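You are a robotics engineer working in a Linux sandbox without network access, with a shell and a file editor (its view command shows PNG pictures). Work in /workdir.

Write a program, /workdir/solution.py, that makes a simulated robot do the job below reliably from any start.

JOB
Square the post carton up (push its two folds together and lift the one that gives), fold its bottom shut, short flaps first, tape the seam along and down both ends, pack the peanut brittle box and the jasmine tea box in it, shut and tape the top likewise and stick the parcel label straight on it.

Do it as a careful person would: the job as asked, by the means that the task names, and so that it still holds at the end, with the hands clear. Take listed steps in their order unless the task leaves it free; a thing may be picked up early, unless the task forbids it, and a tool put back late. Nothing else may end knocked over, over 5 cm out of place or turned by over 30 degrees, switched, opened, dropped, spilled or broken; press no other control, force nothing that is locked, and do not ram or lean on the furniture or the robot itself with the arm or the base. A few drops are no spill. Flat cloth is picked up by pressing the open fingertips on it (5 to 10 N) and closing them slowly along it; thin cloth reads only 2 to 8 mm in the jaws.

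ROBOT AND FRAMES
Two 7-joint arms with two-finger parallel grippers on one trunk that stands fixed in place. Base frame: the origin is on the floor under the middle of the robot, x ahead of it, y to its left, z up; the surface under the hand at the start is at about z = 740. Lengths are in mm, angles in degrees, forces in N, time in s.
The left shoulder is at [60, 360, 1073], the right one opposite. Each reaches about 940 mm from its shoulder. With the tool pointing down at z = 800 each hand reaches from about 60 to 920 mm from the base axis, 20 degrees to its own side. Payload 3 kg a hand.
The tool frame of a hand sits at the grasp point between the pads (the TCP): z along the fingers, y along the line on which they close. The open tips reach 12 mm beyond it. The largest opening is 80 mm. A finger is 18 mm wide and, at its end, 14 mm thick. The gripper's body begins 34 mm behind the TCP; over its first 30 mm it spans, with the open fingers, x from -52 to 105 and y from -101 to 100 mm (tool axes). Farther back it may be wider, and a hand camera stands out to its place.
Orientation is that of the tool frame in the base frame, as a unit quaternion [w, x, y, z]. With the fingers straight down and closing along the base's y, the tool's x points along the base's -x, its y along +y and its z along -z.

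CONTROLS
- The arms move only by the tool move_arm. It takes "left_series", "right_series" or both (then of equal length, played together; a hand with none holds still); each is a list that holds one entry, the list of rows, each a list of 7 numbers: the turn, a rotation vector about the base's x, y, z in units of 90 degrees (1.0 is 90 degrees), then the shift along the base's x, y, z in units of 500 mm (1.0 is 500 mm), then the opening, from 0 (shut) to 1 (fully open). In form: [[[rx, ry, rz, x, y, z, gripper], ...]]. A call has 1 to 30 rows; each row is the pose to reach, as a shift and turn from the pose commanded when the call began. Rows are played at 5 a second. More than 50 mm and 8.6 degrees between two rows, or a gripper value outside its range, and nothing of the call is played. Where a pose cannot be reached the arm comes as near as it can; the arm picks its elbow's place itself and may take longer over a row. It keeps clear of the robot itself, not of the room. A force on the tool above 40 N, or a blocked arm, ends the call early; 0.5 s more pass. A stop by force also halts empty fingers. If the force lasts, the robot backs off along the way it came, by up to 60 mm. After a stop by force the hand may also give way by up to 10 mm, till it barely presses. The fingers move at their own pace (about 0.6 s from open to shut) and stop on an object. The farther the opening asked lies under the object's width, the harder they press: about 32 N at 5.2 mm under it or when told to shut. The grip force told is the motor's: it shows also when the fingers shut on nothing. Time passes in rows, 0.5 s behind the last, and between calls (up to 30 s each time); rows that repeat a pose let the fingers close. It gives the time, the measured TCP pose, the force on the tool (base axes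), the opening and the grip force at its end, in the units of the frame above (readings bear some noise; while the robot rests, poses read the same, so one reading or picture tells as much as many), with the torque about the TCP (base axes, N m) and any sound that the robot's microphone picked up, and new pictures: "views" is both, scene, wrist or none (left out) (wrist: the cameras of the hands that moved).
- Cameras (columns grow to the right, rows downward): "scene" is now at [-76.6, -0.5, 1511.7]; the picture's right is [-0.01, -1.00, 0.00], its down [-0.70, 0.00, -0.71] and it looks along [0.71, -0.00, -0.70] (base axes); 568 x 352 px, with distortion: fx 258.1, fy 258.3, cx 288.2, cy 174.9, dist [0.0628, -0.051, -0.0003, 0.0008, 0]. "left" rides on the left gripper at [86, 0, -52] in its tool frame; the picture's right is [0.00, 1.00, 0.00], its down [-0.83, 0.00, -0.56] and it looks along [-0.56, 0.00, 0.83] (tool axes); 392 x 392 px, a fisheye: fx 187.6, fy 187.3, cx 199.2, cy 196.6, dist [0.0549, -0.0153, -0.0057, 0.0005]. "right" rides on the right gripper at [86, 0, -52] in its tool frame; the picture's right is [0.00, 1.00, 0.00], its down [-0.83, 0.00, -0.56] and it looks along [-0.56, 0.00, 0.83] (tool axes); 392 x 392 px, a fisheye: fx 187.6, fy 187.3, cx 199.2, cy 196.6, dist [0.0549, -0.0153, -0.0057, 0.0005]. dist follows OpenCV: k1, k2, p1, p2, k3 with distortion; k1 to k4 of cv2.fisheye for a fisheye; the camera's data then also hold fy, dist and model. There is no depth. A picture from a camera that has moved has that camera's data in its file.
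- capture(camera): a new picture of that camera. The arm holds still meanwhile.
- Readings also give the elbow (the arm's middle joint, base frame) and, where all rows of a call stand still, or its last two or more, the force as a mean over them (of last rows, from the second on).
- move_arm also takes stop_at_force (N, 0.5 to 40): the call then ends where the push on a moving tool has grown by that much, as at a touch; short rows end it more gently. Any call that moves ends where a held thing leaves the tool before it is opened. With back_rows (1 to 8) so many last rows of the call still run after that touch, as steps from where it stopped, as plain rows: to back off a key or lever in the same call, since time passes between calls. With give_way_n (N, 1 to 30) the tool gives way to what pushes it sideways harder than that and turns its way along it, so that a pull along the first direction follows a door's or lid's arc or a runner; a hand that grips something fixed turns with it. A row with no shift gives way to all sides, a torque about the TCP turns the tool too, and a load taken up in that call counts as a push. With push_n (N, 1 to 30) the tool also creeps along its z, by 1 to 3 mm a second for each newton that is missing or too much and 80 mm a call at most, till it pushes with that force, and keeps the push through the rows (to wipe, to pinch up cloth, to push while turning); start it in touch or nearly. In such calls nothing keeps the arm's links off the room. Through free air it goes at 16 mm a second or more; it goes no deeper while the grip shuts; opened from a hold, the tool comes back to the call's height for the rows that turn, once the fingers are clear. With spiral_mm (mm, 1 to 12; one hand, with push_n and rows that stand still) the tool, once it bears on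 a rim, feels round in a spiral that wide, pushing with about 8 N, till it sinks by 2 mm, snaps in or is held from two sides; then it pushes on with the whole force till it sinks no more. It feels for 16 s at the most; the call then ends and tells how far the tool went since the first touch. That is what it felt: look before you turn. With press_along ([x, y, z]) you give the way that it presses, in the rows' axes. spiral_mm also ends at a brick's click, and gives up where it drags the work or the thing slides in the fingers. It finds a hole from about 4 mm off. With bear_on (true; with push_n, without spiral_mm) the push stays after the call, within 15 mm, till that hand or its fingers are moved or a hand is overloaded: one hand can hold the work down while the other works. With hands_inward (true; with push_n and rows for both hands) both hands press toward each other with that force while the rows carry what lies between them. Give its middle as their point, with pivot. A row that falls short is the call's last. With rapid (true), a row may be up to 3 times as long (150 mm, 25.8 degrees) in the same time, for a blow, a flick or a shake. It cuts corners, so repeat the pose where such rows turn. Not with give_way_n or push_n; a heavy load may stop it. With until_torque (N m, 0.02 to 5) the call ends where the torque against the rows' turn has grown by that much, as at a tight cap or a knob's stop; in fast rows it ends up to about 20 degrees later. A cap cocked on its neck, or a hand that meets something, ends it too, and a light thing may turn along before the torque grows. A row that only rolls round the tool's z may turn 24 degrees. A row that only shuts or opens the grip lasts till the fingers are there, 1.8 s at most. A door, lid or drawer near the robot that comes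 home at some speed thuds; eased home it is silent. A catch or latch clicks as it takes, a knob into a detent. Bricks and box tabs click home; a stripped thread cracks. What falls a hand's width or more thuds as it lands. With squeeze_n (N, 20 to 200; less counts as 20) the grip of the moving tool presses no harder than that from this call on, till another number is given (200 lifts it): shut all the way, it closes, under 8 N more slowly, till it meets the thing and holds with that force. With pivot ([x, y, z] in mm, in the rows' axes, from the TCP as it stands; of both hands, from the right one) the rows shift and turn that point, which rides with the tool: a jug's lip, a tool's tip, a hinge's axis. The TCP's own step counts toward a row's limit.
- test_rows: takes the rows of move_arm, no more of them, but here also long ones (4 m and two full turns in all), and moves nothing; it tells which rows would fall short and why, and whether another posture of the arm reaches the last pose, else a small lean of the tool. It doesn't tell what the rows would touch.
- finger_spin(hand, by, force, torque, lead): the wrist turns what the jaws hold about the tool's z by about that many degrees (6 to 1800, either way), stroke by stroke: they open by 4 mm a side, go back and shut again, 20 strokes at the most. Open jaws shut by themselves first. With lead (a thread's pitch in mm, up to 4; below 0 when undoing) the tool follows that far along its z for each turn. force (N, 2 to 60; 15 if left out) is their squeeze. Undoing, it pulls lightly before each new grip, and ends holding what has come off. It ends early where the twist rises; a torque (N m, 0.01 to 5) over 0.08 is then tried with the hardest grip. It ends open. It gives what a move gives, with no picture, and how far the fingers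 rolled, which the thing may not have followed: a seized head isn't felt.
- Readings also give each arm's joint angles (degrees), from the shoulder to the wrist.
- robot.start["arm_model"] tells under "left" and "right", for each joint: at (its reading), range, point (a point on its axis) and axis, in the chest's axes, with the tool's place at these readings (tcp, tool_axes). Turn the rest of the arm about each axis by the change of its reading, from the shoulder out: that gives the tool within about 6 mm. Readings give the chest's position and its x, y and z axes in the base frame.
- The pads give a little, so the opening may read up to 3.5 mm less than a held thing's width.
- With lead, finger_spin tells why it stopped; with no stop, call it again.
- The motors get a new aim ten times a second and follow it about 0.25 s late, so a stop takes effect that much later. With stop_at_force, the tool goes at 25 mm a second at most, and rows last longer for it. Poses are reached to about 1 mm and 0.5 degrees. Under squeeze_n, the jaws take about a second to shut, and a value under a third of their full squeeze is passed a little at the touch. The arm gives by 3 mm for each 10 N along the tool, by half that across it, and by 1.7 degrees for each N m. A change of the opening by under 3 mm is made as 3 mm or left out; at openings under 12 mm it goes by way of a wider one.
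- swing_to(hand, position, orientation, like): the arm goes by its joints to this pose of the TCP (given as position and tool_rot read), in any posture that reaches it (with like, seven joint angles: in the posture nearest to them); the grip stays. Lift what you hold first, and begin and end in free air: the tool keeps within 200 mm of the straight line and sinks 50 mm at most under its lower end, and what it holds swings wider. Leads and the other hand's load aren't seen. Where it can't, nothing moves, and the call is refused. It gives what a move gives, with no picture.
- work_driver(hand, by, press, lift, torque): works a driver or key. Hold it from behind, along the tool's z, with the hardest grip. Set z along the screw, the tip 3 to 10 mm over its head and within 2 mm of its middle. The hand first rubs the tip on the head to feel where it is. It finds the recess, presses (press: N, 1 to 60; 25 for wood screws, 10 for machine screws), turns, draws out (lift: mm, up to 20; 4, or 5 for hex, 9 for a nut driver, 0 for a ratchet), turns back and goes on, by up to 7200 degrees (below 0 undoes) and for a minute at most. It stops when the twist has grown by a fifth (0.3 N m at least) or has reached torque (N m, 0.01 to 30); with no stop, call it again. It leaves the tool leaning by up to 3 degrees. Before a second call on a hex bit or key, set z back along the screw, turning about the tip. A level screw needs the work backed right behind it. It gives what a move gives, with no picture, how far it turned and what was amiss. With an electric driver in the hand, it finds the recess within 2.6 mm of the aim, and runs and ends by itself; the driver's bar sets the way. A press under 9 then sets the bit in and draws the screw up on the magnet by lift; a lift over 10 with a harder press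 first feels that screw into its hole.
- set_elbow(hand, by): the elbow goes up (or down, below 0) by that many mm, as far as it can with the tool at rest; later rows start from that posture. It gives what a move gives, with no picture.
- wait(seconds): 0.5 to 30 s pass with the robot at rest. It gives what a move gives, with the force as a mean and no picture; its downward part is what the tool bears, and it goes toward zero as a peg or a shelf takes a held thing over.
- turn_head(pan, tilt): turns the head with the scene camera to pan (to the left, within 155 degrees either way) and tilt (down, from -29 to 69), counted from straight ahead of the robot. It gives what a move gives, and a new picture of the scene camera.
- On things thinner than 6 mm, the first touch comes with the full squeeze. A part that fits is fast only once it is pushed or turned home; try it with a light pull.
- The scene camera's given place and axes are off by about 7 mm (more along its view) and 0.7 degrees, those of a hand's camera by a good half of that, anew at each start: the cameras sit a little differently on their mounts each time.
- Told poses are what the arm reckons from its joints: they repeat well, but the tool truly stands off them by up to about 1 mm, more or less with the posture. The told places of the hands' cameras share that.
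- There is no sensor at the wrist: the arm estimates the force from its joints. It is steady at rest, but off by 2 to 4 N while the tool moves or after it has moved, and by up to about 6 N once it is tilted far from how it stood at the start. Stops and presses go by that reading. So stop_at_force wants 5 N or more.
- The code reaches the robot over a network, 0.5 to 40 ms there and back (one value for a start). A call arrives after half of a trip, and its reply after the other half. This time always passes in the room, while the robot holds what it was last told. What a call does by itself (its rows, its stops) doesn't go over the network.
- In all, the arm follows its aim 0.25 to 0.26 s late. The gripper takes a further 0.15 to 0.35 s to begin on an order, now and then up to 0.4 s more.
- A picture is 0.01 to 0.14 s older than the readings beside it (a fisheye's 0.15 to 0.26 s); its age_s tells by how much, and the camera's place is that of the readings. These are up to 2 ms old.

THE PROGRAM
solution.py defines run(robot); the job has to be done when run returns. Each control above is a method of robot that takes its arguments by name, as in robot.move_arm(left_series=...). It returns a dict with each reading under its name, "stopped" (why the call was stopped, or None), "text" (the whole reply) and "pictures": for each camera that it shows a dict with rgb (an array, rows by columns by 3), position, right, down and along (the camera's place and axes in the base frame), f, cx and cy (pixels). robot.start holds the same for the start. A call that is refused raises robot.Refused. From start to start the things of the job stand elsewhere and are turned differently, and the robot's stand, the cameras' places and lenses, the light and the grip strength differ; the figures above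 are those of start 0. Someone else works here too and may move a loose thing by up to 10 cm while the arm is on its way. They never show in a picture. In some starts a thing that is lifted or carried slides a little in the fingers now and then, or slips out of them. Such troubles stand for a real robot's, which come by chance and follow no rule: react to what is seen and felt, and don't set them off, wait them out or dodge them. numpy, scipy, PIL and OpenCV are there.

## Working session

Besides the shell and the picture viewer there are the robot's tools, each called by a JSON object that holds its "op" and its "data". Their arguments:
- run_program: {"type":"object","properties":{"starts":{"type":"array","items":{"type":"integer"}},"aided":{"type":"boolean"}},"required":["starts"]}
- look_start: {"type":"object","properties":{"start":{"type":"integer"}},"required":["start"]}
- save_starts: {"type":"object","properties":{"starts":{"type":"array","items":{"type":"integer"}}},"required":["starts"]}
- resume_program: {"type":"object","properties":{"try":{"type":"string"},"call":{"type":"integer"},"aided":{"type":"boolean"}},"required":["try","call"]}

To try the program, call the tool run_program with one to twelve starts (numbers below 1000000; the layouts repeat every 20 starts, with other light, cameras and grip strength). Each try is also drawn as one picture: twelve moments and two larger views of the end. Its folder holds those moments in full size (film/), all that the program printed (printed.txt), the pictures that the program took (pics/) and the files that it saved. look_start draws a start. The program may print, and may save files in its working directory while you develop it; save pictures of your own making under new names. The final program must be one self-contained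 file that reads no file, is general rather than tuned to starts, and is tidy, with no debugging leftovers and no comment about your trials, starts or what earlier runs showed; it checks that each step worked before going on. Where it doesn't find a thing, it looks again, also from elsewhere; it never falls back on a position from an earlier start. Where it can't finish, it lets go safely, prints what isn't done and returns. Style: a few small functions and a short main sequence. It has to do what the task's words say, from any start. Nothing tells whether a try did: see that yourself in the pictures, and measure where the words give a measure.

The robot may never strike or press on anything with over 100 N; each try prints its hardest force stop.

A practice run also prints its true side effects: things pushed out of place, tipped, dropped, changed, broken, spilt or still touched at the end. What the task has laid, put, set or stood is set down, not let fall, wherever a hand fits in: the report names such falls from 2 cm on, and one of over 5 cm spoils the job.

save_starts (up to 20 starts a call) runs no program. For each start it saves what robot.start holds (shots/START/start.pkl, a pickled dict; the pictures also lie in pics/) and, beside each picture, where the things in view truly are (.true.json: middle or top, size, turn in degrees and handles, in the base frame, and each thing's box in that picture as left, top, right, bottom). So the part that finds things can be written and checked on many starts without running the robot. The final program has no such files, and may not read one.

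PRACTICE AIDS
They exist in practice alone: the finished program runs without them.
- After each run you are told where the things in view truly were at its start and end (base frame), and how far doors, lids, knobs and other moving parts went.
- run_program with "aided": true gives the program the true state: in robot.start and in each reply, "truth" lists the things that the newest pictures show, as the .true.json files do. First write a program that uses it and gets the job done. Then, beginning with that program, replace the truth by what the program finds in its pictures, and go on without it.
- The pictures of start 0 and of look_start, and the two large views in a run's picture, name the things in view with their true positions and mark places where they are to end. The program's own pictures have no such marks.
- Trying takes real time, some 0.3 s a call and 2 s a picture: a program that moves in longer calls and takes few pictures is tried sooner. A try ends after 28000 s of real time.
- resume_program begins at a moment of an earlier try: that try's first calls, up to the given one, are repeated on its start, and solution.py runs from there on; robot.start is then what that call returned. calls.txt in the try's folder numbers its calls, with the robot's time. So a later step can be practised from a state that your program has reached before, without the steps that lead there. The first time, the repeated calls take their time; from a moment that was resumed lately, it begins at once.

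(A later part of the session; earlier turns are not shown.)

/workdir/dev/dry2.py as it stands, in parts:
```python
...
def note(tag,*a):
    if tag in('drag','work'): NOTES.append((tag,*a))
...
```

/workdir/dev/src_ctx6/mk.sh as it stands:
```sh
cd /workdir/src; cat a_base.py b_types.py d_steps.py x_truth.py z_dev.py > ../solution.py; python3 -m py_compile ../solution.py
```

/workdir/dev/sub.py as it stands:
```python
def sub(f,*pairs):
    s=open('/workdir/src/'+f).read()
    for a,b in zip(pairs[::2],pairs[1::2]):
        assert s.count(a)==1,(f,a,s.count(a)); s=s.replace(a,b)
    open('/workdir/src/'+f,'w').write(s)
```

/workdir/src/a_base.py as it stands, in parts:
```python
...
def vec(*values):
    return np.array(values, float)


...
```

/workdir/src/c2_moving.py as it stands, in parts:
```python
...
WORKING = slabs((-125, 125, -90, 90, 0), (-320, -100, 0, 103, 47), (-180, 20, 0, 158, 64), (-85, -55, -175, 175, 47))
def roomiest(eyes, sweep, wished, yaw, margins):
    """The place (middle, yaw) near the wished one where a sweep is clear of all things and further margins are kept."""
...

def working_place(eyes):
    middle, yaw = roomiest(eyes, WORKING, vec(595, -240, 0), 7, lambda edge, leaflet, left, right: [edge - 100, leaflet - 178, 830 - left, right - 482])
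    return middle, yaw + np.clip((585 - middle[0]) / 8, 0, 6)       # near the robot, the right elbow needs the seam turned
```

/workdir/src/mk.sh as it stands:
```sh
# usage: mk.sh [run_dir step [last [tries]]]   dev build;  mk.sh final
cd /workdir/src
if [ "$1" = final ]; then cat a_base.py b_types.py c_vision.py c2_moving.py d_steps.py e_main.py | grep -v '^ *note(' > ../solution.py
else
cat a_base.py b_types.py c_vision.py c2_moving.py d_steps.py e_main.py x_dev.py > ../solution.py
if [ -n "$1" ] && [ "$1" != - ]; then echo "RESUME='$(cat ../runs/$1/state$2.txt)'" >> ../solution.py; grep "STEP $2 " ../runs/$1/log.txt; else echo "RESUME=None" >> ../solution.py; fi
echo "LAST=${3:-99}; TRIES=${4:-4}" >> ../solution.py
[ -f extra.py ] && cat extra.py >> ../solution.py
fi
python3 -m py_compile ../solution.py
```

```bash
cd /workdir/src; sed -n 1,330p d_steps.py
```

```text
# ---------------------------------------------------------------- squaring up

def slide(arms, start, goal):
    """Drags the flat carton under two fingertips. A place is (middle, yaw)."""
    def hands(place, height):
        ahead, left = heading(place[1])
        return {hand: (place[0] + left * aside + Z * (TABLE + height), tool(-Z, ahead), 0) for hand, aside in zip(HANDS, (165, -130))}

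    arms.go(**hands(start, 130))
    arms.go(step=20, **hands(start, 32))
    arms.go(step=4, hold=2, **hands(start, 19))
    arms.go(step=8, swivel=2, hold=2, **hands(goal, 19))
    arms.go(step=20, **hands(goal, 120))


def raise_walls(arms, middle, yaw):
    """Pushes the folds together, lifts the right one and bends the walls past square so that they stay up."""
    ahead, left = heading(yaw)
    upright = tool(-Z, ahead)
    by_left = middle + left * 200 + Z * (TABLE + 14), upright, 0
    by_right = middle - left * 201 + Z * (TABLE + 15), upright, 0
    arms.go(left=shifted(by_left, Z * 90), right=shifted(by_right, Z * 90))
    arms.go(left=shifted(by_left, Z * 10), right=shifted(by_right, Z * 10), step=20)
    arms.go(left=by_left, right=by_right, step=4, hold=1)
    arms.touch("right", shifted(by_right, left * 40), 7)
    arms.go(left=shifted(by_left, -left * 12), right=shifted(arms.pose["right"], left * 12 + Z * 12), step=3, hold=2)

    def heel(angle):        # the left fold moves right as the walls rise, which makes room for the left hand
        return middle + left * (191 - min(80, WIDTH * (1 - cos(angle)))) + Z * (TABLE + BOARD)

    def crest(angle):       # the right fold
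        return heel(angle) - left * (LENGTH + WIDTH * cos(angle) + BOARD * sin(angle)) + Z * WIDTH * sin(angle)

    def stop(angle, press=0):           # beside the left fold
        lean = np.interp(angle, [42, 72], [0, 28])
        point = heel(angle) - left * (lean / 3 * cos(angle) - BOARD * sin(angle) + press) + Z * (lean / 3 * sin(angle) - 0.5)
        return put((-9, 0, TIP), turn(ahead, -lean) @ upright, point)

    def anchor(angle, press=0):         # on the foot of the left wall
        wall, outward = Z * sin(angle) - left * cos(angle), Z * cos(angle) + left * sin(angle)
        point = heel(angle) + wall * 12 + outward * (BOARD - press)
        return put((-9, 0, TIP), turn(ahead, -np.interp(angle, [40, 70], [0, 30])) @ upright, point)

    def lifter(angle, press=0):
        return put((9, 0, TIP), upright, crest(angle) + left * press - Z * 3)

    def fork(angle, press=0, away=0):   # the open fingers stand astride the right fold
        away += max(0, 14 * (np.tan(np.radians(max(0, angle - 90))) - np.tan(np.radians(12))))
        point = crest(angle) + left * (70 / cos(12) - away) + Z * (BOARD - press)
        return put((0, 35, TIP), tool(left * sin(12) - Z * cos(12), left), point, 70)

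    def squeeze(angle):
        return np.interp(angle, [8, 20, 40], [12, 3, 2])

    def weight(angle):
        return np.interp(angle, [16, 30, 60, 72, 100, 115], [0, -2, -2, 4, 4, 0])

    angles = [6, 8, 10, 13, 16, 20, 25, 30, 35, 40, 45, 50, 55, 58]
    arms.go(left=[stop(a, squeeze(a)) for a in angles], right=[lifter(a, squeeze(a)) for a in angles], step=7, hold=1)
    angles = np.linspace(52, 16, 8)
    arms.go(left=[stop(a) for a in angles], right=[lifter(a) for a in angles])
    arms.go(right=[lifter(16, -8), shifted(lifter(16, -8), Z * 90), shifted(fork(16, 0, 10), Z * 90), shifted(fork(16, 0, 10), Z * 30)])
    arms.go(right=[fork(16, 0, 10), fork(16)], step=6)
    arms.go(left=[shifted(stop(16), left * 2 + Z * 12), anchor(17, -3), anchor(17, 1)], step=6, hold=1)
    angles = np.r_[np.linspace(20, 55, 9), np.linspace(59, 73, 5)]
    arms.go(left=[anchor(a, 1.5) for a in angles], right=[fork(a, weight(a)) for a in angles], step=6, hold=1)
    angles = np.linspace(76, 93, 6)
    arms.go(left=[shifted(anchor(73, 1.5), left * 85 * (cos(73) - cos(a))) for a in angles],
            right=[fork(a, weight(a)) for a in angles], step=5, hold=1)
    p, r, _ = arms.pose["left"]
    arms.go(left=[(p + left * 10 + Z * 40, r, 0), (p + left * 30 + Z * 130, upright, 0), (p + left * 150 + Z * 250, upright, 0)], step=30)
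    for _ in range(2):
        arms.go(right=[fork(a, weight(a)) for a in np.linspace(96, 133, 10)], step=7, hold=10)
        arms.go(right=[fork(a, np.interp(a, [100, 130], [-2, 0])) for a in np.linspace(130, 92, 8)], hold=1)
    arms.go(right=[fork(a, np.interp(a, [84, 90], [-8, -4])) for a in np.linspace(90, 75, 6)] + [fork(75, -60, 10)], hold=1, step=10)


def square_up(arms, eyes):
    place = squaring_place(eyes)
    for _ in range(4):
        middle, yaw, skew = eyes.lying()
        if skew > 65:
            return
        if np.linalg.norm(middle - place[0]) > 12 or abs(yaw - place[1]) > 3:
            slide(arms, (middle, yaw), place)
            eyes.flat = vec(*place[0][:2], place[1], skew)
        else:
            raise_walls(arms, middle, yaw)
            eyes.flat = vec(*middle[:2], yaw, 86)
        park(arms, "left")
    raise Failed("the carton's walls do not stand")


def pinch_flap(arms, pinch, hover, like):
    arms.swing("left", shifted(pinch, hover), like)
    arms.go(left=[shifted(pinch, -pinch[1][:, 2] * 45), pinch], step=15)
    arms.take("left", "flap", 1.5, 7)


def set_carton_down(arms, pose):
    arms.go(left=shifted(pose, Z * 12), step=20)
    arms.touch("left", shifted(pose, -Z * 12), 5)
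    arms.grip("left", 32)
    park(arms, "left")


def stand_up(arms, eyes, goal):
    """Takes the lying carton by its upper flap and stands it bottom up at the goal (middle, yaw)."""
    middle, yaw, skew = eyes.lying()
    ahead, left = heading(yaw)
    edge = middle - left * WIDTH / 2 * cos(skew) - ahead * (DEPTH / 2 + FLAP) + Z * (TABLE + 5.5 + WIDTH * sin(skew))
    hold = tool(turn(Z, -15) @ ahead, Z)
    point = edge + ahead * 10
    park(arms, "right")
    pinch_flap(arms, (point, hold, 40), -hold[:, 2] * 60 + Y * 60 + Z * 80, POSTURE["pinch"])
    along, across = heading(goal[1])
    quarter = goal[1] + 90 - yaw
    rim = goal[0] + across * SIDE + along * WIDTH / 2 * cos(skew) + Z * (TABLE + 2 * FLAP + DEPTH - 10)

    def tipped(point, angle, swung):
        return point, turn(Z, swung) @ turn(left, angle) @ hold, 0

    arms.go(left=[tipped(point + Z * 40, 0, 0), tipped(point + Z * 150 + left * 30, 25, 0),
                  tipped(point + Z * 210 + left * 60, 60, 20), tipped(rim + Z * 90, 90, quarter)])
    set_carton_down(arms, tipped(rim, 90, quarter))
    eyes.standing(Carton(*goal, BOTTOM_UP, 85))


def recentre(arms, eyes, goal):
    """Carries the carton by its upright left flap to the goal, unless it stands there."""
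    def by_flap(box, opening):
        return box.at(0, SIDE, FLAP - 10), tool(box.along * sin(15) - Z * cos(15), box.across), opening

    box = eyes.standing()
    if np.linalg.norm(box.middle - goal[0]) < 10 and abs(box.yaw - goal[1]) < 4:
        return box
    park(arms, "right")
    pinch_flap(arms, by_flap(box, 50), Z * 70, POSTURE["rim"])
    placed_box = box._replace(middle=goal[0], yaw=goal[1])
    arms.go(left=shifted(by_flap(box, 0), Z * 12), step=6)
    set_carton_down(arms, by_flap(placed_box, 0))
    return eyes.standing(placed_box.folded(left=0))


# ---------------------------------------------------------------- folding an end shut

def crease_short(arms, box, end):
    """Rolls a short flap (end 1: far, -1: near) over under a fingertip on its edge."""
    rotation = leaning(box.along, 20)

    def on_edge(angle, lift=0):
        point = box.at(end * (END - FLAP * sin(angle)), 10, FLAP * cos(angle) + 1.5 * sin(angle) - SHORT_DROP + lift)
        return put((-9, -end * 47, TIP), rotation, point, 80)

    arms.go(right=on_edge(0, 50))
    arms.go(right=on_edge(0, 9), step=20)
    felt = arms.touch("right", on_edge(0, -10)) - 12
    arms.go(right=[on_edge(a, felt * cos(a)) for a in np.linspace(0, 93, 16)], hold=2)
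    arms.go(right=[on_edge(a, felt * cos(a)) for a in np.linspace(93, 40, 6)] + [on_edge(37, 60)], hold=1)


def overbend_short(arms, box, end):
    """Presses a creased short flap into the carton, so that it springs back less."""
    rotation = tool(-Z * cos(10) - box.along * end * sin(10), box.along)

    def on_face(angle, lift=0):
        radius, spot = (43, 54) if angle < 80 else (29, 40)
        point = box.at(end * (END - radius * sin(angle) + 1.75 * cos(angle)), 0,
                       radius * cos(angle) + 1.75 * sin(angle) - SHORT_DROP + lift)
        return put((0, -end * spot, TIP), rotation, point, 80)

    arms.go(right=on_face(48, 100))
    arms.go(right=on_face(48, 6), step=20)
    arms.go(right=[on_face(a) for a in np.linspace(48, 126, 14)], hold=5)
    arms.go(right=[on_face(a) for a in np.linspace(126, 60, 10)], hold=1)
    arms.go(right=on_face(60, 110))


def fold_left_flap(arms, box):
    """The long flaps jam on raised short ones, so the right hand keeps those down until the left flap traps them."""
    def on_shorts(lift):
        return put((-9, 0, TIP), leaning(box.along, 20), box.at(0, 4, lift - SHORT_DROP), 80)

    def on_edge(angle, lift=0, away=0):
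        point = box.at(-92, SIDE - FLAP * sin(angle) + away, FLAP * cos(angle) + 1.75 * sin(angle) + lift)
        return put((9, 47, TIP - 10), from_side(box.along, 1, np.interp(angle, [45, 85], [0, 25])), point, 80)

    start = box.flaps[0]
    arms.swing("left", on_edge(start, 70, 90), POSTURE["fold"])
    arms.go(right=on_shorts(130))
    arms.go(right=on_shorts(42), step=15)
    arms.go(right=on_shorts(1), step=5, hold=2)
    arms.go(left=[on_edge(start, 30), on_edge(start, 10)], step=20)
    felt = arms.touch("left", on_edge(start, -10)) - 12.5
    arms.go(left=[on_edge(a, np.interp(a, [15, 35], [felt, 0])) for a in np.arange(start, 44, 3)], hold=2)
    arms.go(right=[on_shorts(30), on_shorts(160)], step=12)
    arms.go(left=[on_edge(a) for a in np.linspace(45, 91, 12)], hold=2)
    arms.go(left=[on_edge(a) for a in np.linspace(90, 30, 9)] + [on_edge(30, 40, 40), on_edge(30, 120, 160)])


def fold_right_flap(arms, box):
    def on_edge(angle, lift=0):
        point = box.at(0, FLAP * sin(angle) - SIDE, FLAP * cos(angle) + 1.75 * sin(angle) + lift)
        return put((np.interp(angle, [60, 90], [0, -3]), 0, TIP), leaning(box.along, 20), point, 80)

    start = box.flaps[1]
    arms.go(right=on_edge(start, 50))
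    arms.go(right=on_edge(start, 12), step=15)
    felt = arms.touch("right", on_edge(start, -8)) - 11
    arms.go(right=[on_edge(a, np.interp(a, [15, 35, 80, 90], [felt, -1, 0, 2])) for a in np.arange(start, 91, 4)], hold=2)
    arms.go(right=[on_edge(a) for a in np.linspace(90, 30, 9)] + [on_edge(30, 80)])


def hold_seam(arms, box):
    """The left hand presses both long flaps shut at the near end."""
    def astride(lift, opening):
        return put((9, 0, TIP), tool(box.along * sin(50) - Z * cos(50), box.across), box.at(-85, 0, 1.75 + lift), opening)

    arms.swing("left", shifted(astride(130, 76), -box.along * 60), POSTURE["hold seam"])
    arms.go(left=astride(80, 76))
    arms.go(left=astride(55, 76), step=15)
    arms.go(left=[astride(*a) for a in ((40, 70), (30, 56), (20, 46), (10, 40), (2, 40), (-5, 40))], step=4, hold=2)
    arms.bear_down("left", 22)
    if arms.pose["left"][0][2] > astride(5, 40)[0][2]:
        raise Failed("the flaps do not lie flat")


def shut(arms, eyes, goal):
    """Folds the flaps that still stand, the short ones first, and leaves the left hand holding them down."""
    def stands(flap):
        return eyes.box.flaps[FLAPS.index(flap)] < 22

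    def check(flap, **angles):
        eyes.standing(eyes.box.folded(**angles))
        if stands(flap):
            raise Failed("the %s flap still stands" % flap)

    eyes.standing()
    if stands("left"):
        for flap, end in ("near", -1), ("far", 1):
            if stands(flap):
                crease_short(arms, eyes.box, end)
                check(flap, **{flap: 47})
        for flap, end in ("near", -1), ("far", 1):
            overbend_short(arms, eyes.box, end)
            check(flap, **{flap: 66})
        fold_left_flap(arms, recentre(arms, eyes, goal))
        check("left", left=44, near=85, far=85)
    if stands("right"):
        fold_right_flap(arms, eyes.box)
        check("right", left=40, right=45)
    hold_seam(arms, eyes.box)
    return eyes.standing(eyes.box.folded(left=90, right=90, near=90, far=90))


# ---------------------------------------------------------------- taping

def take_gun(arms, eyes):
    grasp = gun_grasp(eyes.thing(GUN))
    arms.go(right=shifted(grasp, Z * 50))
    arms.go(right=grasp, step=5, stop_at_force=12)
    arms.take("right", GUN, 18, 26)
    eyes.gun_rests = eyes.gun_rests or [grasp]


def lay_gun_down(arms, eyes, rest, height):
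    position, rotation, _ = rest
    arms.rise("right", height, step=6 if height < 900 else 25)
    arms.go(right=opened(at_height(rest, height), 0), step=20, swivel=5)
    set_down(arms, "right", rest)
    middle = position + rotation @ DOWN.T @ -GRIP
    eyes.things[GUN] = eyes.things[GUN]._replace(middle=middle * vec(1, 1, 0), yaw=bearing(-rotation[:, 0]))


def move_gun_aside(arms, eyes):
    if eyes.things[GUN].middle[1] > -500:
        take_gun(arms, eyes)
        eyes.gun_rests[1:] = [shifted(eyes.gun_rests[0], -Y * 170)]
        lay_gun_down(arms, eyes, eyes.gun_rests[1], 810)


def move_gun_home(arms, eyes):
    if len(eyes.gun_rests) > 1:
        take_gun(arms, eyes)
        lay_gun_down(arms, eyes, eyes.gun_rests[0], 810)


def gun_pose(box, sag, x, z, slope):
    """The right hand's pose with the roller's axis at that place and the gun pointing at that slope."""
    head = -box.along * cos(slope) + Z * sin(slope)
    gun = np.column_stack([head, np.cross(-box.across, head), -box.across])
    return box.at(x, 0, z) + gun @ (GRIP - ROLLER), gun @ turn(Y, -sag) @ DOWN, 0


def bring_gun(arms, eyes, box):
    """Holds the gun head down beside the carton. Returns the angle by which it has sagged in the jaws on the way."""
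    take_gun(arms, eyes)
    lying = eyes.handle_distance()
    arms.rise("right", 810, step=6)
    arms.rise("right", 900, step=15)
    note("gun")
    arms.go(right=[at_height((box.at(0, -280, 0), DOWN, 0), 1000), shifted(gun_pose(box, 0, 60, 50, -100), -box.across * 160)],
            step=25, swivel=6, hold=2)
    sag = bearing((LENS[0], lying - eyes.handle_distance()))
    note("sag", lying, sag)
    if abs(sag) > 14:
        raise Failed("the gun has slid in the fingers")
    return sag


def hold_side(arms, box):
    """The left hand leaves the seam to the gun and bears on the flap beside it."""
    def beside(lift):
        return put((9, 0, TIP), from_side(box.along, 1, 45), box.at(10, 60, 1.75 + lift), 80)

    held = arms.pose["left"]
    arms.go(left=[shifted(held, Z * 20 - box.along * 20), shifted(held, Z * 90 - box.along * 60 + box.across * 140)], step=20)
    arms.swing("left", shifted(beside(70), box.across * 90), POSTURE["hold side"])
    arms.go(left=beside(10), step=20)
    arms.go(left=beside(-5), step=2, hold=1)
    arms.bear_down("left", 24)


def tape(arms, eyes, box):
    """Up the far wall, along the seam, down the near wall, and cut. The gun gives sideways, so the roller's path
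    lies inside the carton's outline, except round the near corner, where it would jam. The gun points straight at the
    near wall, or the push would twist it in the jaws."""
    gun_at = partial(gun_pose, box, bring_gun(arms, eyes, box))
    arms.go(right=[gun_at(138, 60, -100), gun_at(138, -52, -100)], step=20)
    arms.go(right=gun_at(115, -52, -100), step=3, hold=3)
```

```bash
cd /workdir/src; sed -n '331,$p' d_steps.py; cat e_main.py; cat x_dev.py; cat extra.py
```

```text
    arms.go(right=[gun_at(115, -4, -100), gun_at(114, 5, -101), gun_at(109, 10, -104), gun_at(100, 10.5, -109),
                   gun_at(70, 9, -118)], step=4, swivel=2, hold=1)
    hold_side(arms, box)
    arms.go(right=[gun_at(0, 6, -130), gun_at(-95, 5, -137), gun_at(-108, 8, -139)], step=5, swivel=2, hold=1)
    arms.go(right=[gun_at(-113 - 14 * sin(a), 12 * cos(a) + 1, -140 - a / 3) for a in np.linspace(15, 90, 6)]
            + [gun_at(-128, -9, -178), gun_at(-119, -9, -178)], step=3, swivel=2, hold=2)
    arms.go(right=gun_at(-114, -56, -168), step=3, hold=1)
    arms.go(right=[gun_at(-118, -57, -138), gun_at(-120, -57, -127)], swivel=2, hold=1)
    arms.go(right=gun_at(-153, -58, -127), step=4)
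    arms.go(right=[shifted(gun_at(-150, -30, -115), -box.across * 140)], step=20, swivel=5)
    note("gun")
    lay_gun_down(arms, eyes, eyes.gun_rests[-1], 980)
    arms.go(left=shifted(arms.pose["left"], Z * 60 + box.across * 40), step=20)
    park(arms, "left")


def seal(arms, eyes, goal):
    tape(arms, eyes, shut(arms, eyes, goal))
    if not eyes.taped():
        raise Failed("the tape has not taken")


# ---------------------------------------------------------------- turning over

def both(poses):
    """Turns a list of poses of both hands into a list for each hand."""
    return {hand: [pose[hand] for pose in poses] for hand in HANDS}


def roll_onto_end(arms, eyes, goal):
    """Clamps the long walls between the hands and rolls the carton onto its far end."""
    def hands(point, yaw, roll=0, gap=-7.0):
        along, across = heading(yaw)
        return {hand: put((0, 0, TIP), turn(across, roll) @ from_side(along, side, 0),
                          point + across * side * (WIDTH / 2 + BOARD + gap), 44) for hand, side in zip(HANDS, (1, -1))}

    def rolled(roll):
        point = (start + (end - start) * roll / 90) * vec(1, 1, 0) + Z * (TABLE + 183.5 * sin(roll) + 152 * cos(roll) + 18)
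        return hands(point, box.yaw + (goal[1] - box.yaw) * roll / 90, roll)

    box, along = eyes.standing(), heading(goal[1])[0]
    start, end = box.at(-70, 0, -25), goal[0] + along * 57 + Z * (TABLE + 183.5)
    for hand, pose in hands(start + Z * 150, box.yaw, gap=50).items():
        arms.swing(hand, pose, POSTURE[hand + " clamp"])
    arms.go(step=25, **hands(start, box.yaw, gap=14))
    arms.go(step=3, hold=1, **hands(start, box.yaw))
    arms.go(step=12, swivel=4, **both([rolled(a) for a in range(0, 91, 10)]))
    arms.go(step=3, hold=1, **hands(end, goal[1], 90))
    arms.go(step=4, **hands(end, goal[1], 90, 14))
    arms.go(**both([hands(end + Z * 20, goal[1], 90, 40), hands(end + Z * 170, goal[1], 90, 70)]))
    park(arms, *HANDS)


def tip_upright(arms, eyes, goal):
    """Takes the carton from its end by the left flap and stands it on its bottom."""
    def tipped(angle, clear):
        level = (point + (rim - point) * angle / 90) * vec(1, 1, 0)
        rotation = turn(Z, (goal[1] - yaw) * angle / 90) @ turn(across, angle) @ hold
        return level + Z * (TABLE + 168 * sin(angle) + 113.5 * cos(angle) + clear), rotation, 0

    middle, yaw, flap = eyes.on_end(goal[0] + heading(goal[1])[0] * 31, goal[1])
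    along, across = heading(yaw)
    hold = tool(along, -across)
    point = middle - along * (DEPTH / 2 + FLAP - 10) + across * (SIDE - 65 * sin(flap)) + Z * (TABLE + 113.5)
    rim = goal[0] + heading(goal[1])[1] * SIDE
    park(arms, "right")
    pinch_flap(arms, (point, hold, 40), Z * 120 - along * 50, POSTURE["pinch side"])
    arms.go(left=[tipped(a, 30) for a in range(0, 91, 15)], step=25, swivel=6)
    set_carton_down(arms, tipped(90, 0))
    eyes.standing(Carton(*goal, UPRIGHT))


# ---------------------------------------------------------------- packing

def on_long_flaps(box, angles, radius, face, pitch, lift=0, away=0):
    """Both hands on the inner (face 1) or outer (-1) faces of the long flaps, which are folded in by these angles."""
    poses = {}
    for hand, side, angle in zip(HANDS, (1, -1), angles):
        room = 17 * np.tan(np.radians(max(0, 90 - pitch + angle))) if face > 0 else 0
        gap = face * (BOARD / 2 + room + away)
        point = box.at(0, side * (SIDE - radius * sin(angle) - gap * cos(angle)), radius * cos(angle) - gap * sin(angle) + lift)
        poses[hand] = put((9 * face, 0, TIP), from_side(box.along, side, pitch), point, 80)
    return poses


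def spread_flaps(arms, eyes):
    """Bends the long flaps outward, so that a hand fits into the carton."""
    box = eyes.standing()
    start = vec(*box.flaps[:2])
    for hand, pose in on_long_flaps(box, (-30, -30), 58, 1, 62, lift=150).items():
        arms.swing(hand, pose, POSTURE[hand + " spread"])
    arms.go(step=20, **both([on_long_flaps(box, start, 58, 1, 62, lift, 8) for lift in (60, 0)]))
    arms.go(step=6, hold=4, **both([on_long_flaps(box, start + (-64 - start) * t, 58, 1, 62) for t in np.linspace(0, 1, 12)]))
    arms.go(step=10, **both([on_long_flaps(box, (a, a), 58, 1, 62) for a in (-55, -45, -35, -25)]))
    arms.go(**on_long_flaps(box, (-25, -25), 58, 1, 62, 120))
    park(arms, "left")
    if max(eyes.standing(box.folded(left=-30, right=-30)).flaps[:2]) > -18:
        raise Failed("the flaps do not stay spread")


def raise_flaps(arms, eyes):
    """Pushes the spread flaps back upright."""
    box = eyes.standing()
    start = vec(*box.flaps[:2])
    for hand, pose in on_long_flaps(box, start, 62, -1, 35, 130, 40).items():
        arms.swing(hand, pose, POSTURE[hand + " clamp"])
    arms.go(step=20, **on_long_flaps(box, start, 62, -1, 35, 0, 20))
    arms.go(step=6, hold=4, **both([on_long_flaps(box, start + (3.5 - start) * t, 62, -1, 35) for t in np.linspace(0, 1, 8)]))
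    arms.go(**both([on_long_flaps(box, (0, 0), 62, -1, 35, 0, 40), on_long_flaps(box, (0, 0), 62, -1, 35, 160, 80)]))
    park(arms, *HANDS)
    if min(eyes.standing(box.folded(left=-9, right=-9)).flaps[:2]) < -20:
        raise Failed("the flaps do not stay up")


PACKING_YAW = -4                    # turned so, the carton suits the left wrist
INSET, ASIDE, LEAN = 1, -3, 20      # a grasp with which the hand and its camera just fit into the carton


def grasps(goods, depths=(INSET,), tilts=(0,), asides=(ASIDE,), leans=(LEAN,)):
    """Grasps across a box."""
    for depth, tilt, aside, lean in product(depths, tilts, asides, leans):
        yield from sorted(((goods.middle + lengthwise * aside + Z * (TABLE + goods.size[2] - depth),
                            turn(lengthwise, tilt) @ leaning(closing, lean), goods.size[1] + 20)
                           for lengthwise, closing in (heading(goods.yaw), heading(goods.yaw + 180))), key=partial(stretch, "left"))


def ease(others, grasp):
    """The room and the reach that a grasp leaves, as far as they matter."""
    return min(room(grasp, others), 755 - stretch("left", grasp), 20)


def carton_block(middle, yaw):
    return Thing(middle, yaw, (228, 234, 176))


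def take_goods(arms, name, grasp):
    width = KINDS[name].size[1]
    arms.swing("left", at_height(grasp, 990), overhand("left", grasp))
    arms.go(left=shifted(grasp, Z * 35), step=25)
    arms.go(left=grasp, step=5, stop_at_force=10)
    arms.take("left", name, width - 8, width + 2, (width - 4, width - 7))
    note("goods", name)


def free_place(eyes, goods, grasp, others):
    """The nearest place where a box will be easy to take, and the grasp as it will be there."""
    options = product(grid(np.arange(380, 760, 15), np.arange(40, 340, 15), 0).reshape(-1, 3), (0, -45, 45, -90, 90))
    for middle, angle in sorted(options, key=lambda option: np.linalg.norm(option[0] - goods.middle) + abs(option[1])):
        moved = Thing(middle, goods.yaw + angle, goods.size)
        release = middle + turn(Z, angle) @ (grasp[0] - goods.middle), turn(Z, angle) @ grasp[1], grasp[2]
        if (middle[0] > np.polyval(eyes.front, middle[1]) + 65 and min(other.gap(moved.outline()) for other in others) > 40
                and ease(others, release) > 10 and max(ease(others, grasp) for grasp in grasps(moved)) >= 20):
            return moved, release
    raise Failed("there is no free place for a box")


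def make_room(arms, eyes, name, carton, coming=()):
    """Moves a box to where the hand fits round it. A grasp by its top edges alone keeps the hand above its neighbours."""
    others = eyes.obstacles(name) + [carton]
    for _ in range(3):
        goods = eyes.thing(name)
        if max(ease([*others, *coming], grasp) for grasp in grasps(goods)) > 10:
            return goods
        grasp = max(grasps(goods, (3, -5), (0, -6, 6), vec(0, -0.15, 0.15, -0.3, 0.3, -0.42, 0.42) * goods.size[0], (0, 15, 30)),
                    key=lambda grasp: min(12, ease(others, grasp)))
        moved, release = free_place(eyes, goods, grasp, [*others, *coming])
        note("drag", name[:3], moved.middle - goods.middle, moved.yaw - goods.yaw, grasp[0] - goods.middle, grasp[1][2, 1:], ease(others, grasp))
        take_goods(arms, name, grasp)
        arms.go(left=[opened(shifted(pose, Z * 60), None) for pose in (grasp, release)], step=15, swivel=5)
        set_down(arms, "left", release)
        eyes.things[name] = moved
    raise Failed("there is no room for the hand round the " + name)


def clear_space(arms, eyes, goal):
    """Frees the boxes while the carton is still flat."""
    for name in PEANUT, TEA:
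        make_room(arms, eyes, name, Thing(vec(*eyes.flat[:2], 0), eyes.flat[2], (252, 374, 10)), [carton_block(*goal)])
    park(arms, "left")


def pack(arms, eyes, name, floor):
    """Sets a box into the carton, that high above the table."""
    box = eyes.standing()
    if eyes.on_carton(name, floor) is None:
        park(arms, "right")
        goods = make_room(arms, eyes, name, carton_block(box.middle, box.yaw))
        take_goods(arms, name, max(grasps(goods), key=partial(ease, eyes.obstacles(name) + [carton_block(box.middle, box.yaw)])))
        arms.rise("left", 1010, step=25)
        place = box.middle + box.across * ASIDE + Z * (TABLE + floor + goods.size[2] - INSET), leaning(-box.along, LEAN), None
        beside = shifted(at_height(place, 1010), box.across * 190)
        arms.swing("left", beside, POSTURE["pack"])
        arms.go(left=at_height(place, 975), step=25)
        note("goods", name)
        if arms.touch("left", shifted(place, -Z * 12), 6) > 27:
            raise Failed("the %s catches on something" % name)
        arms.grip("left", goods.size[1] + 14)
        arms.go(left=[at_height(place, 975), beside], step=20)
        arms.swing("left", PARKED["left"], POSTURE["left parked"])
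        if eyes.on_carton(name, floor) is None:
            raise Failed("the %s does not lie in the carton" % name)
    del eyes.things[name]


# ---------------------------------------------------------------- labelling

def take_label(arms, eyes):
    """Pinches the end that overhangs the feeder and peels the label off."""
    label = eyes.thing(LABEL)
    ahead = heading(label.yaw)[0]
    pinch = put((0, 0, TIP), pitched(ahead), label.middle - ahead * 39 + Z * (TABLE + label.size[2] + 8), 44)
    arms.swing("left", shifted(pinch, Z * 110 - ahead * 50), POSTURE["pinch label"])
    arms.go(left=shifted(pinch, -ahead * 35), step=20)
    arms.go(left=pinch, step=6, hold=1)
    arms.grip("left", 0)
    note("pinched")
    arms.go(left=opened(shifted(pinch, Z * 70 - ahead * 18), 0), step=4)
    arms.rise("left", 1000, step=15)
    note("up")
    bed = label.middle + grid(range(-25, 26, 5), range(-25, 26, 5), TABLE + label.size[2])
    if coloured(colours_at(eyes.picture("left"), bed), "white").mean() > 0.4:
        raise Failed("the label is still on its feeder")
    park(arms, "left")


def lay_label(arms, box):
    """Sets the label's free end on the parcel, lays the rest down after it and draws the finger out from under it."""
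    def laid(angle, lift=0):
        return box.at(39 - 84 * cos(angle), 28, 21.25 + 84 * sin(angle) + lift), pitched(box.along), 0

    arms.swing("left", laid(56, 50), POSTURE["stick label"])
    arms.go(left=laid(56), step=8, hold=1)
    note("first")
    arms.go(left=[laid(a) for a in np.linspace(52, 0, 14)], hold=2)
    arms.go(left=opened(shifted(laid(0), (box.along + Z) * 4.5), 12), hold=2)
    arms.go(left=shifted(arms.pose["left"], -box.along * 40), step=2, hold=1)
    arms.rise("left", 980)
    note("up")


def stick_label(arms, eyes):
    if eyes.label_on_parcel() is None:
        park(arms, "right")
        lay_label(arms, eyes.box)
        park(arms, "left")
    place = eyes.label_on_parcel()
    note("label", place)
    if place is None or abs(place[2]) > 8:
        raise Failed("the label is not straight on the parcel")


def press_label(arms, box):
    """Presses the label down spot by spot; rubbing would drag the parcel. A dab may end early, by force."""
    def dab(x, opening):
        rotation = tool(box.along * sin(35) - Z * cos(35), box.across)
        return [put((9, 0, TIP), rotation, box.at(x, 28, lift), opening) for lift in (6, -1, -1, -1, 6)]

    park(arms, "right")
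    arms.swing("left", shifted(dab(0, 6)[0], Z * 100), POSTURE["hold seam"])
    for opening, xs in (6, range(50, -51, -10)), (44, range(-50, 51, 10)):
        arms.go(left=dab(xs[0], opening)[0], step=15, hold=3)
        for x in xs:
            arms.move(left=dab(x, opening), step=12)
    arms.rise("left", 980)
    note("done")
    park(arms, "left")
# ---------------------------------------------------------------- the job

def persist(arms, step, tries=4):
    """Whether a step worked. Each step begins with a look at how things stand, so one that fails can be tried again."""
    for attempt in range(tries + 1):
        try:
            if attempt:
                back_off(arms)
            if attempt < tries:
                step()
                return True
        except (Failed, arms.robot.Refused) as trouble:
            print("Backing off:", trouble)
    return False


def job(arms, eyes):
    """The steps, in their order."""
    yield "look round", lambda: (eyes.calibrate(), eyes.survey())
    yield "move the gun out of the way", partial(move_gun_aside, arms, eyes)
    work = working_place(eyes)
    note("work", work)
    yield "make room round the boxes", partial(clear_space, arms, eyes, work)
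    yield "square the carton up", partial(square_up, arms, eyes)
    yield "stand it bottom up", partial(stand_up, arms, eyes, work)
    yield "shut and tape the bottom", partial(seal, arms, eyes, work)
    yield "roll it onto its end", partial(roll_onto_end, arms, eyes, work)
    yield "stand it upright", partial(tip_upright, arms, eyes, (work[0], PACKING_YAW))
    yield "spread its flaps", partial(spread_flaps, arms, eyes)
    yield "pack the " + PEANUT, partial(pack, arms, eyes, PEANUT, BOARD)
    yield "pack the " + TEA, partial(pack, arms, eyes, TEA, BOARD + KINDS[PEANUT].size[2])
    yield "raise its flaps", partial(raise_flaps, arms, eyes)
    yield "turn it for taping", partial(recentre, arms, eyes, work)
    yield "shut and tape the top", partial(seal, arms, eyes, work)
    yield "take the label", partial(take_label, arms, eyes)
    yield "stick it on", partial(stick_label, arms, eyes)
    yield "press it down", lambda: press_label(arms, eyes.standing())
    yield "put the gun back", partial(move_gun_home, arms, eyes)
    yield "clear the hands", partial(park, arms, *HANDS)


def run(robot):
    arms = Arms(robot)
    for name, step in job(arms, Eyes(arms)):
        if not persist(arms, step):
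            print("Not done: could not %s, nor what comes after it." % name)
            return


# ================================================================ development harness
import pickle, base64, traceback, time
np.set_printoptions(precision=1, suppress=True, linewidth=200)
NC=[0]; TRUTH={}; G={}; _print=print
def log(*a): _print('#%d'%NC[0],*a,file=open('log.txt','a'))
def print(*a): log(*a); _print('#%d'%NC[0],*[str(x)[:170] for x in a])
class Spy:
    def __init__(s,r):
        s.r=r; s.start=r.start; s.Refused=r.Refused
        for t in r.start.get('truth') or []: TRUTH[t['name']]=t
    def __getattr__(s,n):
        def f(**k):
            NC[0]+=1; r=getattr(s.r,n)(**k)
            for t in r.get('truth') or []: TRUTH[t['name']]=dict(t,call=NC[0])
            if 'left_joint angles' in r:
                I=lambda k:[int(x) for x in r[k]]
                open('joints.txt','a').write('%d %s L %s %s F%s w%.1f R %s %s F%s w%.1f %s %s\n'%(NC[0],n,I('left_joint angles'),I('left_position'),I('left_wrist_force'),r['left_grip_width'],I('right_joint angles'),I('right_position'),I('right_wrist_force'),r['right_grip_width'],(r.get('stopped') or '')[:60],[v for k,v in r.items() if 'sound' in k] or ''))
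            return r
        return f
def fresh(): return {n:t for n,t in TRUTH.items() if t.get('call',0)>=NC[0]}
def note(tag,*a):
    arms=G['arms']
    if tag in('gun','goods'):
        h='right' if tag=='gun' else 'left'; arms.picture(h); g=fresh().get('red tape gun' if tag=='gun' else a[0]); p,R=arms.measured(h)
        log(tag,g and ((vec(*g['centre'])-p)@R,g.get('tilt')),arms.width(h),arms.state[h+'_gripper_force'])
    elif not a:
        arms.picture('left'); g=fresh().get(LABEL,{}); log(tag,arms.pose['left'][0],[g.get(k) for k in('centre','yaw','tilt','foot_top_z','size')],arms.state['left_wrist_force'],arms.width('left'))
    else: log(tag,*a)
_locate,_calibrate,_persist=locate,calibrate,persist
def locate(picture,shape,colour,guess,*a):
    v,q=_locate(picture,shape,colour,guess,*a); T=fresh(); t=''
    n={'yellow':PEANUT,'green':TEA,'gun':'red tape gun','white':LABEL}.get(colour)
    if n in T: t=vec(*T[n]['centre'][:2],T[n]['yaw'])
    if not n:
        t=[T[k].get('top',T[k].get('centre'))[:2]+[T[k].get('yaw')] for k in('post carton inside','post carton') if k in T][:1]
        t+=[round(x['now']) for k,x in sorted(T.items()) if k.endswith(('bottom' if len(v)==8 and shape.args[0]>900 else 'top')+' flap') and len(v)>4]
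    log('  see',colour,picture['model'][:4],v,'%.2f'%q,t); return v,q
def calibrate(*a):
    r=_calibrate(*a); log('  cal',r[0],r[1],'%.2f'%r[2]); return r
def run(robot):
    arms=G['arms']=Arms(Spy(robot)); eyes=Eyes(arms); first=0
    if RESUME:
        first,state,pose,NC[0]=pickle.loads(base64.b64decode(RESUME)); eyes.__dict__.update(state); arms.pose=pose
        for k in 'things','box':
            v=getattr(eyes,k); setattr(eyes,k,{n:Thing(*t) for n,t in v.items()} if k=='things' else v and Carton(*v))
    for k,(name,step) in enumerate(job(arms,eyes)):
        if k<first: continue
        if k>LAST: break
        st={n:v for n,v in eyes.__dict__.items() if n!='arms'}; st['things']={n:tuple(t) for n,t in st['things'].items()}; st['box']=st['box'] and tuple(st['box'])
        open('state%d.txt'%k,'w').write(base64.b64encode(pickle.dumps((k,st,arms.pose,NC[0]))).decode()); log('STEP',k,name)
        try:
            if not _persist(arms,step,TRIES): print('NOT DONE',name); return
        except Exception as e:
            print('NOT DONE',name,repr(e)); log(traceback.format_exc()); return
    print('DONE',arms.state['time_s'])
def job(arms,eyes):
    def shot(t):
        s=arms.state; log(t,arms.width('right'),(vec(*s['right_wrist_force'])@turn(Z,eyes.box.yaw)),s['right_moment'][1])
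    def exp():
        arms.pose={'left':(*arms.measured('left'),40),'right':(*arms.measured('right'),0)}
        box=eyes.box=Carton(vec(538,-214.4,0),10.9,BOTTOM_UP,90,(90,)*4); shot('top'); gun_at=partial(gun_pose,box,1.8)
        arms.go(right=gun_at(126,-52,-100),step=6,hold=1); arms.go(right=[gun_at(112,-52,-100),gun_at(104,-8,-100)],step=7); shot('up')
        arms.go(right=[gun_at(135,-5,-100),gun_at(138,60,-100)],step=15); shot('off')
        arms.go(right=shifted(gun_at(60,50,-100),-box.across*160),step=25)
        lay_gun_down(arms, eyes, gun_grasp(Thing(vec(500,-606,0),-6.4,0)), 980)
        arms.rise('right',1050)
        picture=eyes.view("right", (box.at(130, 0, 200), tool(-Z, -box.across), 80))
        def redness(z,*offsets):
            r,g,b=colours_at(picture,np.array([[box.at(END+2,o+y,-z-k) for k in range(0,9,2)] for o in offsets for y in range(-10,11,2)])).mean(axis=(0,1)); return r*r/g/b
        print('tail',[round(float(redness(z,0)/redness(z,-48,48)),2) for z in range(4,70,8)])
    for k in range(5): yield 'a',None
    yield 'exp',exp
```

```bash
cd /workdir/src; mv extra.py ../dev/extra_far.py; cd ../dev; cat sub.py; cat rep.sh; cat last.py; cat all.sh; cat farx.sh | head -30; grep -n "working_place\|squaring_place" *.py | head
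```

```text
def sub(f,*pairs):
    s=open('/workdir/src/'+f).read()
    for a,b in zip(pairs[::2],pairs[1::2]):
        assert s.count(a)==1,(f,a,s.count(a)); s=s.replace(a,b)
    open('/workdir/src/'+f,'w').write(s)
cd /workdir/runs; for d in $1_*; do echo "== $d: $(grep -c . $d/calls.txt) calls"; grep -h "Backing\|NOT DONE\| DONE\| gun (\| goods (\| label (\|drag\| sag \|taped" $d/log.txt | sed 's/np.float64//g; s/array//g; s/  */ /g; s/\(\.[0-9]\)[0-9]*/\1/g' | cut -c1-150 | tr '\n' ';'; echo; done
import sys,glob
from PIL import Image
# last.py N run...: the last N pictures of each run
n=int(sys.argv[1]); fs=[f for d in sys.argv[2:] for f in sorted(glob.glob('/workdir/runs/'+d+'/pics/*.png'))[-n:]]
c=min(len(fs),4); w=1280//c; o=Image.new('RGB',(1280,w*((len(fs)+c-1)//c)))
for k,f in enumerate(fs): o.paste(Image.open(f).convert('RGB').resize((w,w),Image.LANCZOS).point(lambda v:min(255,v*1.4)),(w*(k%c),w*(k//c)))
o.save('/tmp/m.png')
(python3 dry2.py 0 1 2 3 4 5 6 7 8 9 > /tmp/a.txt 2>&1 &  python3 dry2.py 10 11 12 13 14 15 16 17 18 19 > /tmp/b.txt 2>&1; wait); cat /tmp/a.txt /tmp/b.txt | sed "s/array//g; s/'//g; s/  */ /g; s/\.\([], ]\)/\1/g" | cut -c1-330
# farx.sh 'python lines for the far wall'
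cat > /workdir/src/extra.py <<EOF
def job(arms,eyes):
    def shot(t):
        s=arms.state; log(t,arms.width('right'),(vec(*s['right_wrist_force'])@turn(Z,eyes.box.yaw)),s['right_moment'][1])
    def exp():
        arms.pose={'left':(*arms.measured('left'),40),'right':(*arms.measured('right'),0)}
        box=eyes.box=Carton(vec(538,-214.4,0),10.9,BOTTOM_UP,90,(90,)*4); shot('top'); gun_at=partial(gun_pose,box,1.8)
        $1
        arms.go(right=[gun_at(135,-5,-100),gun_at(138,60,-100)],step=15); shot('off')
        arms.go(right=shifted(gun_at(60,50,-100),-box.across*160),step=25)
        lay_gun_down(arms, eyes, gun_grasp(Thing(vec(500,-606,0),-6.4,0)), 980)
        arms.rise('right',1050)
        picture=eyes.view("right", (box.at(130, 0, 200), tool(-Z, -box.across), 80))
        def redness(z,*offsets):
            r,g,b=colours_at(picture,np.array([[box.at(END+2,o+y,-z-k) for k in range(0,9,2)] for o in offsets for y in range(-10,11,2)])).mean(axis=(0,1)); return r*r/g/b
        print('tail',[round(float(redness(z,0)/redness(z,-48,48)),2) for z in range(4,70,8)])
    for k in range(5): yield 'a',None
    yield 'exp',exp
EOF
cd /workdir/src; sh mk.sh 088_start29 5 99 1
```

```bash
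cd /workdir/runs; ls | tail -30; du -sh /workdir/runs; df -h /workdir | tail -1; for d in 0[78]*; do g=$(grep -h "^#[0-9]* gun" $d/log.txt 2>/dev/null | head -1 | awk '{print $NF}'); echo -n "$d:$g "; done
```

```text
071_start22
072_start22
073_start20
073_start21
073_start26
073_start29
073_start30
073_start37
074_start21
075_start26
076_start26
077_start21
077_start26
077_start29
077_start30
078_start29
079_start29
080_start21
081_start26
082_start29
083_start21
084_start21
084_start29
084_start37
084_start38
085_start29
086_start29
087_start29
088_start29
089_start29
981M	/workdir/runs
/dev/vda        252G  2.4G   79G   3% /
070_start0: 070_start10: 070_start11: 070_start13: 070_start14: 070_start15: 070_start17: 070_start3: 070_start6: 070_start9: 071_start22:21.9 072_start22:21.9 073_start20:22.0 073_start21:22.0 073_start26:21.8 073_start29:21.8 073_start30:21.8 073_start37:21.8 074_start21:22.0 075_start26: 076_start26: 077_start21:21.6 077_start26:40.3 077_start29:21.0 077_start30:27.2 078_start29:21.3 079_start29: 080_start21: 081_start26: 082_start29: 083_start21: 084_start21: 084_start29:20.8 084_start37:44.0 084_start38:23.6 085_start29: 086_start29: 087_start29: 088_start29:21.1 089_start29: 
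```

```bash
cd /workdir/dev; python3 - <<'E'
from sub import sub
sub('c2_moving.py','''def working_place(eyes):
    middle, yaw = roomiest(eyes, WORKING, vec(595, -240, 0), 7, lambda edge, leaflet, left, right: [edge - 100, leaflet - 178, 830 - left, right - 482])
''','''def working_place(eyes, behind):
    """A place for the standing carton that leaves the gun that much room between its middle and the leaflet."""
    middle, yaw = roomiest(eyes, WORKING, vec(595, -240, 0), 7, lambda edge, leaflet, left, right: [edge - 100, leaflet - behind, 830 - left, right - 482])
''')
sub('e_main.py','''    work = working_place(eyes)
    note("work", work)
''','''    first, work = working_place(eyes, 150), working_place(eyes, 178)
    note("work", first, work)
''','partial(stand_up, arms, eyes, work)','partial(stand_up, arms, eyes, first)','''bottom", partial(seal, arms, eyes, work)''','''bottom", partial(seal, arms, eyes, first)''')
E
cat dry2.py | head -80; cd ../src; sh mk.sh
```

```text
import sys; sys.path.insert(0,'/workdir/dev')
for f in('a_base','b_types','c_vision','c2_moving','d_steps','e_main'): exec(open('/workdir/src/%s.py'%f).read())
np.set_printoptions(precision=0,suppress=True,linewidth=200)
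import kin
from lay import layouts
from sv import surveys
L=layouts()
for s,(o,T) in surveys().items(): L[s]={**L[s],**T}
colours_at=lambda p,x:x*0
KA=kin.arms(); NOTES=[]
def note(tag,*a):
    if tag in('drag','work'): NOTES.append((tag,*a))
def hand_points(op):
    g=np.linspace
    P=[(x,y,-d) for x in(-20,20) for y in g(-100,100,11) for d in (34,100)]+[(x,y,-d) for x in(-52,) for y in(-16,16) for d in(40,80)]
    P+=[(x,y,-d) for x,d in((60,42),(95,42),(105,65)) for y in(-14,14)]+[(44*cos(a),44*sin(a),-d) for a in range(0,360,45) for d in g(105,230,4)]
    P+=[(x,s*(op/2+y),z) for x in(-9,9) for s in(-1,1) for y,z in((0,12),(14,12),(32,-20))]
    return np.array(P,float)
def dev(h,q0,q1):
    P=np.array([KA[h].fk(q0+(q1-q0)*t)[0] for t in np.linspace(0,1,21)]); d=P[-1]-P[0]; t=np.clip((P-P[0])@d/(d@d+1e-9),0,1)
    return round(np.linalg.norm(P-P[0]-np.outer(t,d),axis=1).max()),round(min(P[0,2],P[-1,2])-P[:,2].min())
class Dry(Arms):
    def __init__(s):
        s.pose={h:(*PARKED[h][:2],80.) for h in HANDS}; s.taken={}; s.q={h:KA[h].ik(*PARKED[h][:2],POSTURE[h+' parked'])[0] for h in HANDS}; s.bad={}; s.eyes=None
    def rec(s,h,pose,e):
        f=sys._getframe(2)
        while f.f_code.co_name in('move','go','rise','touch','grip','take','view','from_above','rec','swing','bear_down','set_carton_down','pinch_flap','set_down','take_goods'): f=f.f_back
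        n=f.f_code.co_name+h[0].upper(); q=s.q[h]; lim=KA[h].lim; m=np.minimum(q-lim[:,0],lim[:,1]-q)
        if e>3: s.bad[n+' err']=max(s.bad.get(n+' err',(0,)),(round(e),f.f_lineno,*map(int,q)))
        elif m.min()<4: s.bad[n+' J%d'%(m.argmin()+1)]=min(s.bad.get(n+' J%d'%(m.argmin()+1),9),round(m.min()))
        if pose[0][2]<1080:
            P=pose[0]+hand_points(pose[2])@pose[1].T; skip=[GUN] if h=='right' and('gun' in n or 'tape' in n) else [s.eyes.last] if h=='left' and n[:4] in('pack','make','take') else []
            g=min([o.gap(P) for o in s.eyes.obstacles(*skip)]+[((np.polyval(s.eyes.leaflet,P[:,1])+(P[:,2]-TABLE)*.36-P[:,0])[(P[:,2]<1005)&(abs(P[:,1]-s.eyes.by)<200)]).min(initial=99)])
            if g<4: s.bad[n+' gap']=min(s.bad.get(n+' gap',9),round(g))
    def move(s,step=40,swivel=7.5,hold=0,left=None,right=None,**o):
        w={h:p if isinstance(p,list) else [p] for h,p in zip(HANDS,(left,right)) if p is not None}
        for h,r in s.rows(w,45,10).items():
            last=s.pose[h]
            for k,p in enumerate(r):
                if k==len(r)-1 or np.linalg.norm(p[0]-last[0])+np.linalg.norm(p[1]-last[1])*200>20:
                    s.q[h],e=KA[h].ik(p[0],p[1],s.q[h],n=14); s.rec(h,p,e); last=p
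            s.pose[h]=r[-1]
    def touch(s,h,pose,force=6):
        s.move(**{h:shifted(pose,-unit(pose[0]-s.pose[h][0])*12)}); return 12.
    def swing(s,h,pose,like):
        q0=s.q[h]; s.pose[h]=(pose[0],pose[1],s.pose[h][2] if pose[2] is None else pose[2]); s.q[h],e=KA[h].ik(pose[0],pose[1],like,n=40); s.rec(h,s.pose[h],e)
        qp=vec(*POSTURE[h+' parked']); D=dev(h,q0,s.q[h]); bad=lambda D:D[0]>190 or D[1]>45
        if bad(D):
            V=np.maximum(dev(h,q0,qp),dev(h,qp,s.q[h])); f=sys._getframe(1); s.bad['sw %s<%s'%(f.f_code.co_name,f.f_back.f_code.co_name)]=(D,tuple(map(int,V))) if bad(V) else 'via'
    def take(s,h,*a,**k): s.taken[h]=s.pose[h]; s.pose[h]=opened(s.pose[h],0)
class Fake(Eyes):
    def __init__(s,arms,n):
        super().__init__(arms); arms.eyes=s; T=L[n]; s.last=None
        th=lambda name,k,dy=0,d=None: Thing(vec(*T.get(name,d)['centre'][:2],0),T.get(name,d)['yaw']+dy,KINDS[k].size)
        s.things={PEANUT:th(PEANUT,PEANUT),TEA:th(TEA,TEA),LABEL:th(LABEL,LABEL,90),GUN:th('red tape gun',GUN,0,dict(centre=[680,-620],yaw=10))}
        g=T.get('post carton',dict(centre=[640,-195],yaw=-90)); s.flat=vec(*(vec(*g['centre'][:2],0)-heading(g['yaw']+90)[1]*75)[:2],g['yaw']+90,2)
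        b=T.get('leaflet',dict(centre=[991,-250],yaw=-90)); k=-np.tan(np.radians(b['yaw']+90)); s.leaflet=vec(k,b['centre'][0]-96-k*b['centre'][1]); s.by=b['centre'][1]
        s.front=vec(0,{0:441,1:342,9:294,17:446}.get(n,b['centre'][0]-96-450)); s.seen=set()
    def picture(s,c): return None
    def calibrate(s):
        for h in HANDS:
            for roll in -70,0,70: s.view(h,overlook(h,vec(*s.flat[:2],0),roll))
            park(s.arms,h)
    def survey(s): pass
    def find(s,name,shape,colour,guess,spread,yaws,look): s.last=name; look(*guess); return guess
    def handle_distance(s): return 40
    def taped(s):
        box=s.standing()
        for end in -1,1: s.view('right',(box.at(end * 130, 0, 200), tool(-Z, -end * box.across), 80))
        return True
    def on_carton(s,name,h):
        s.from_above(s.box.hinge+215,*s.box.at(-90,0,0)[:2],s.box.yaw); r=(0,0,0) if name in s.seen else None; s.seen.add(name); return r
if __name__=='__main__':
  for n in map(int,sys.argv[1:]):
    a=Dry(); e=Fake(a,n); NOTES.clear()
    try:
        for name,step in job(a,e):
            step()
            if name.startswith('square'): F=e.flat
    except Failed as x: print('FAILED',name,x)
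```

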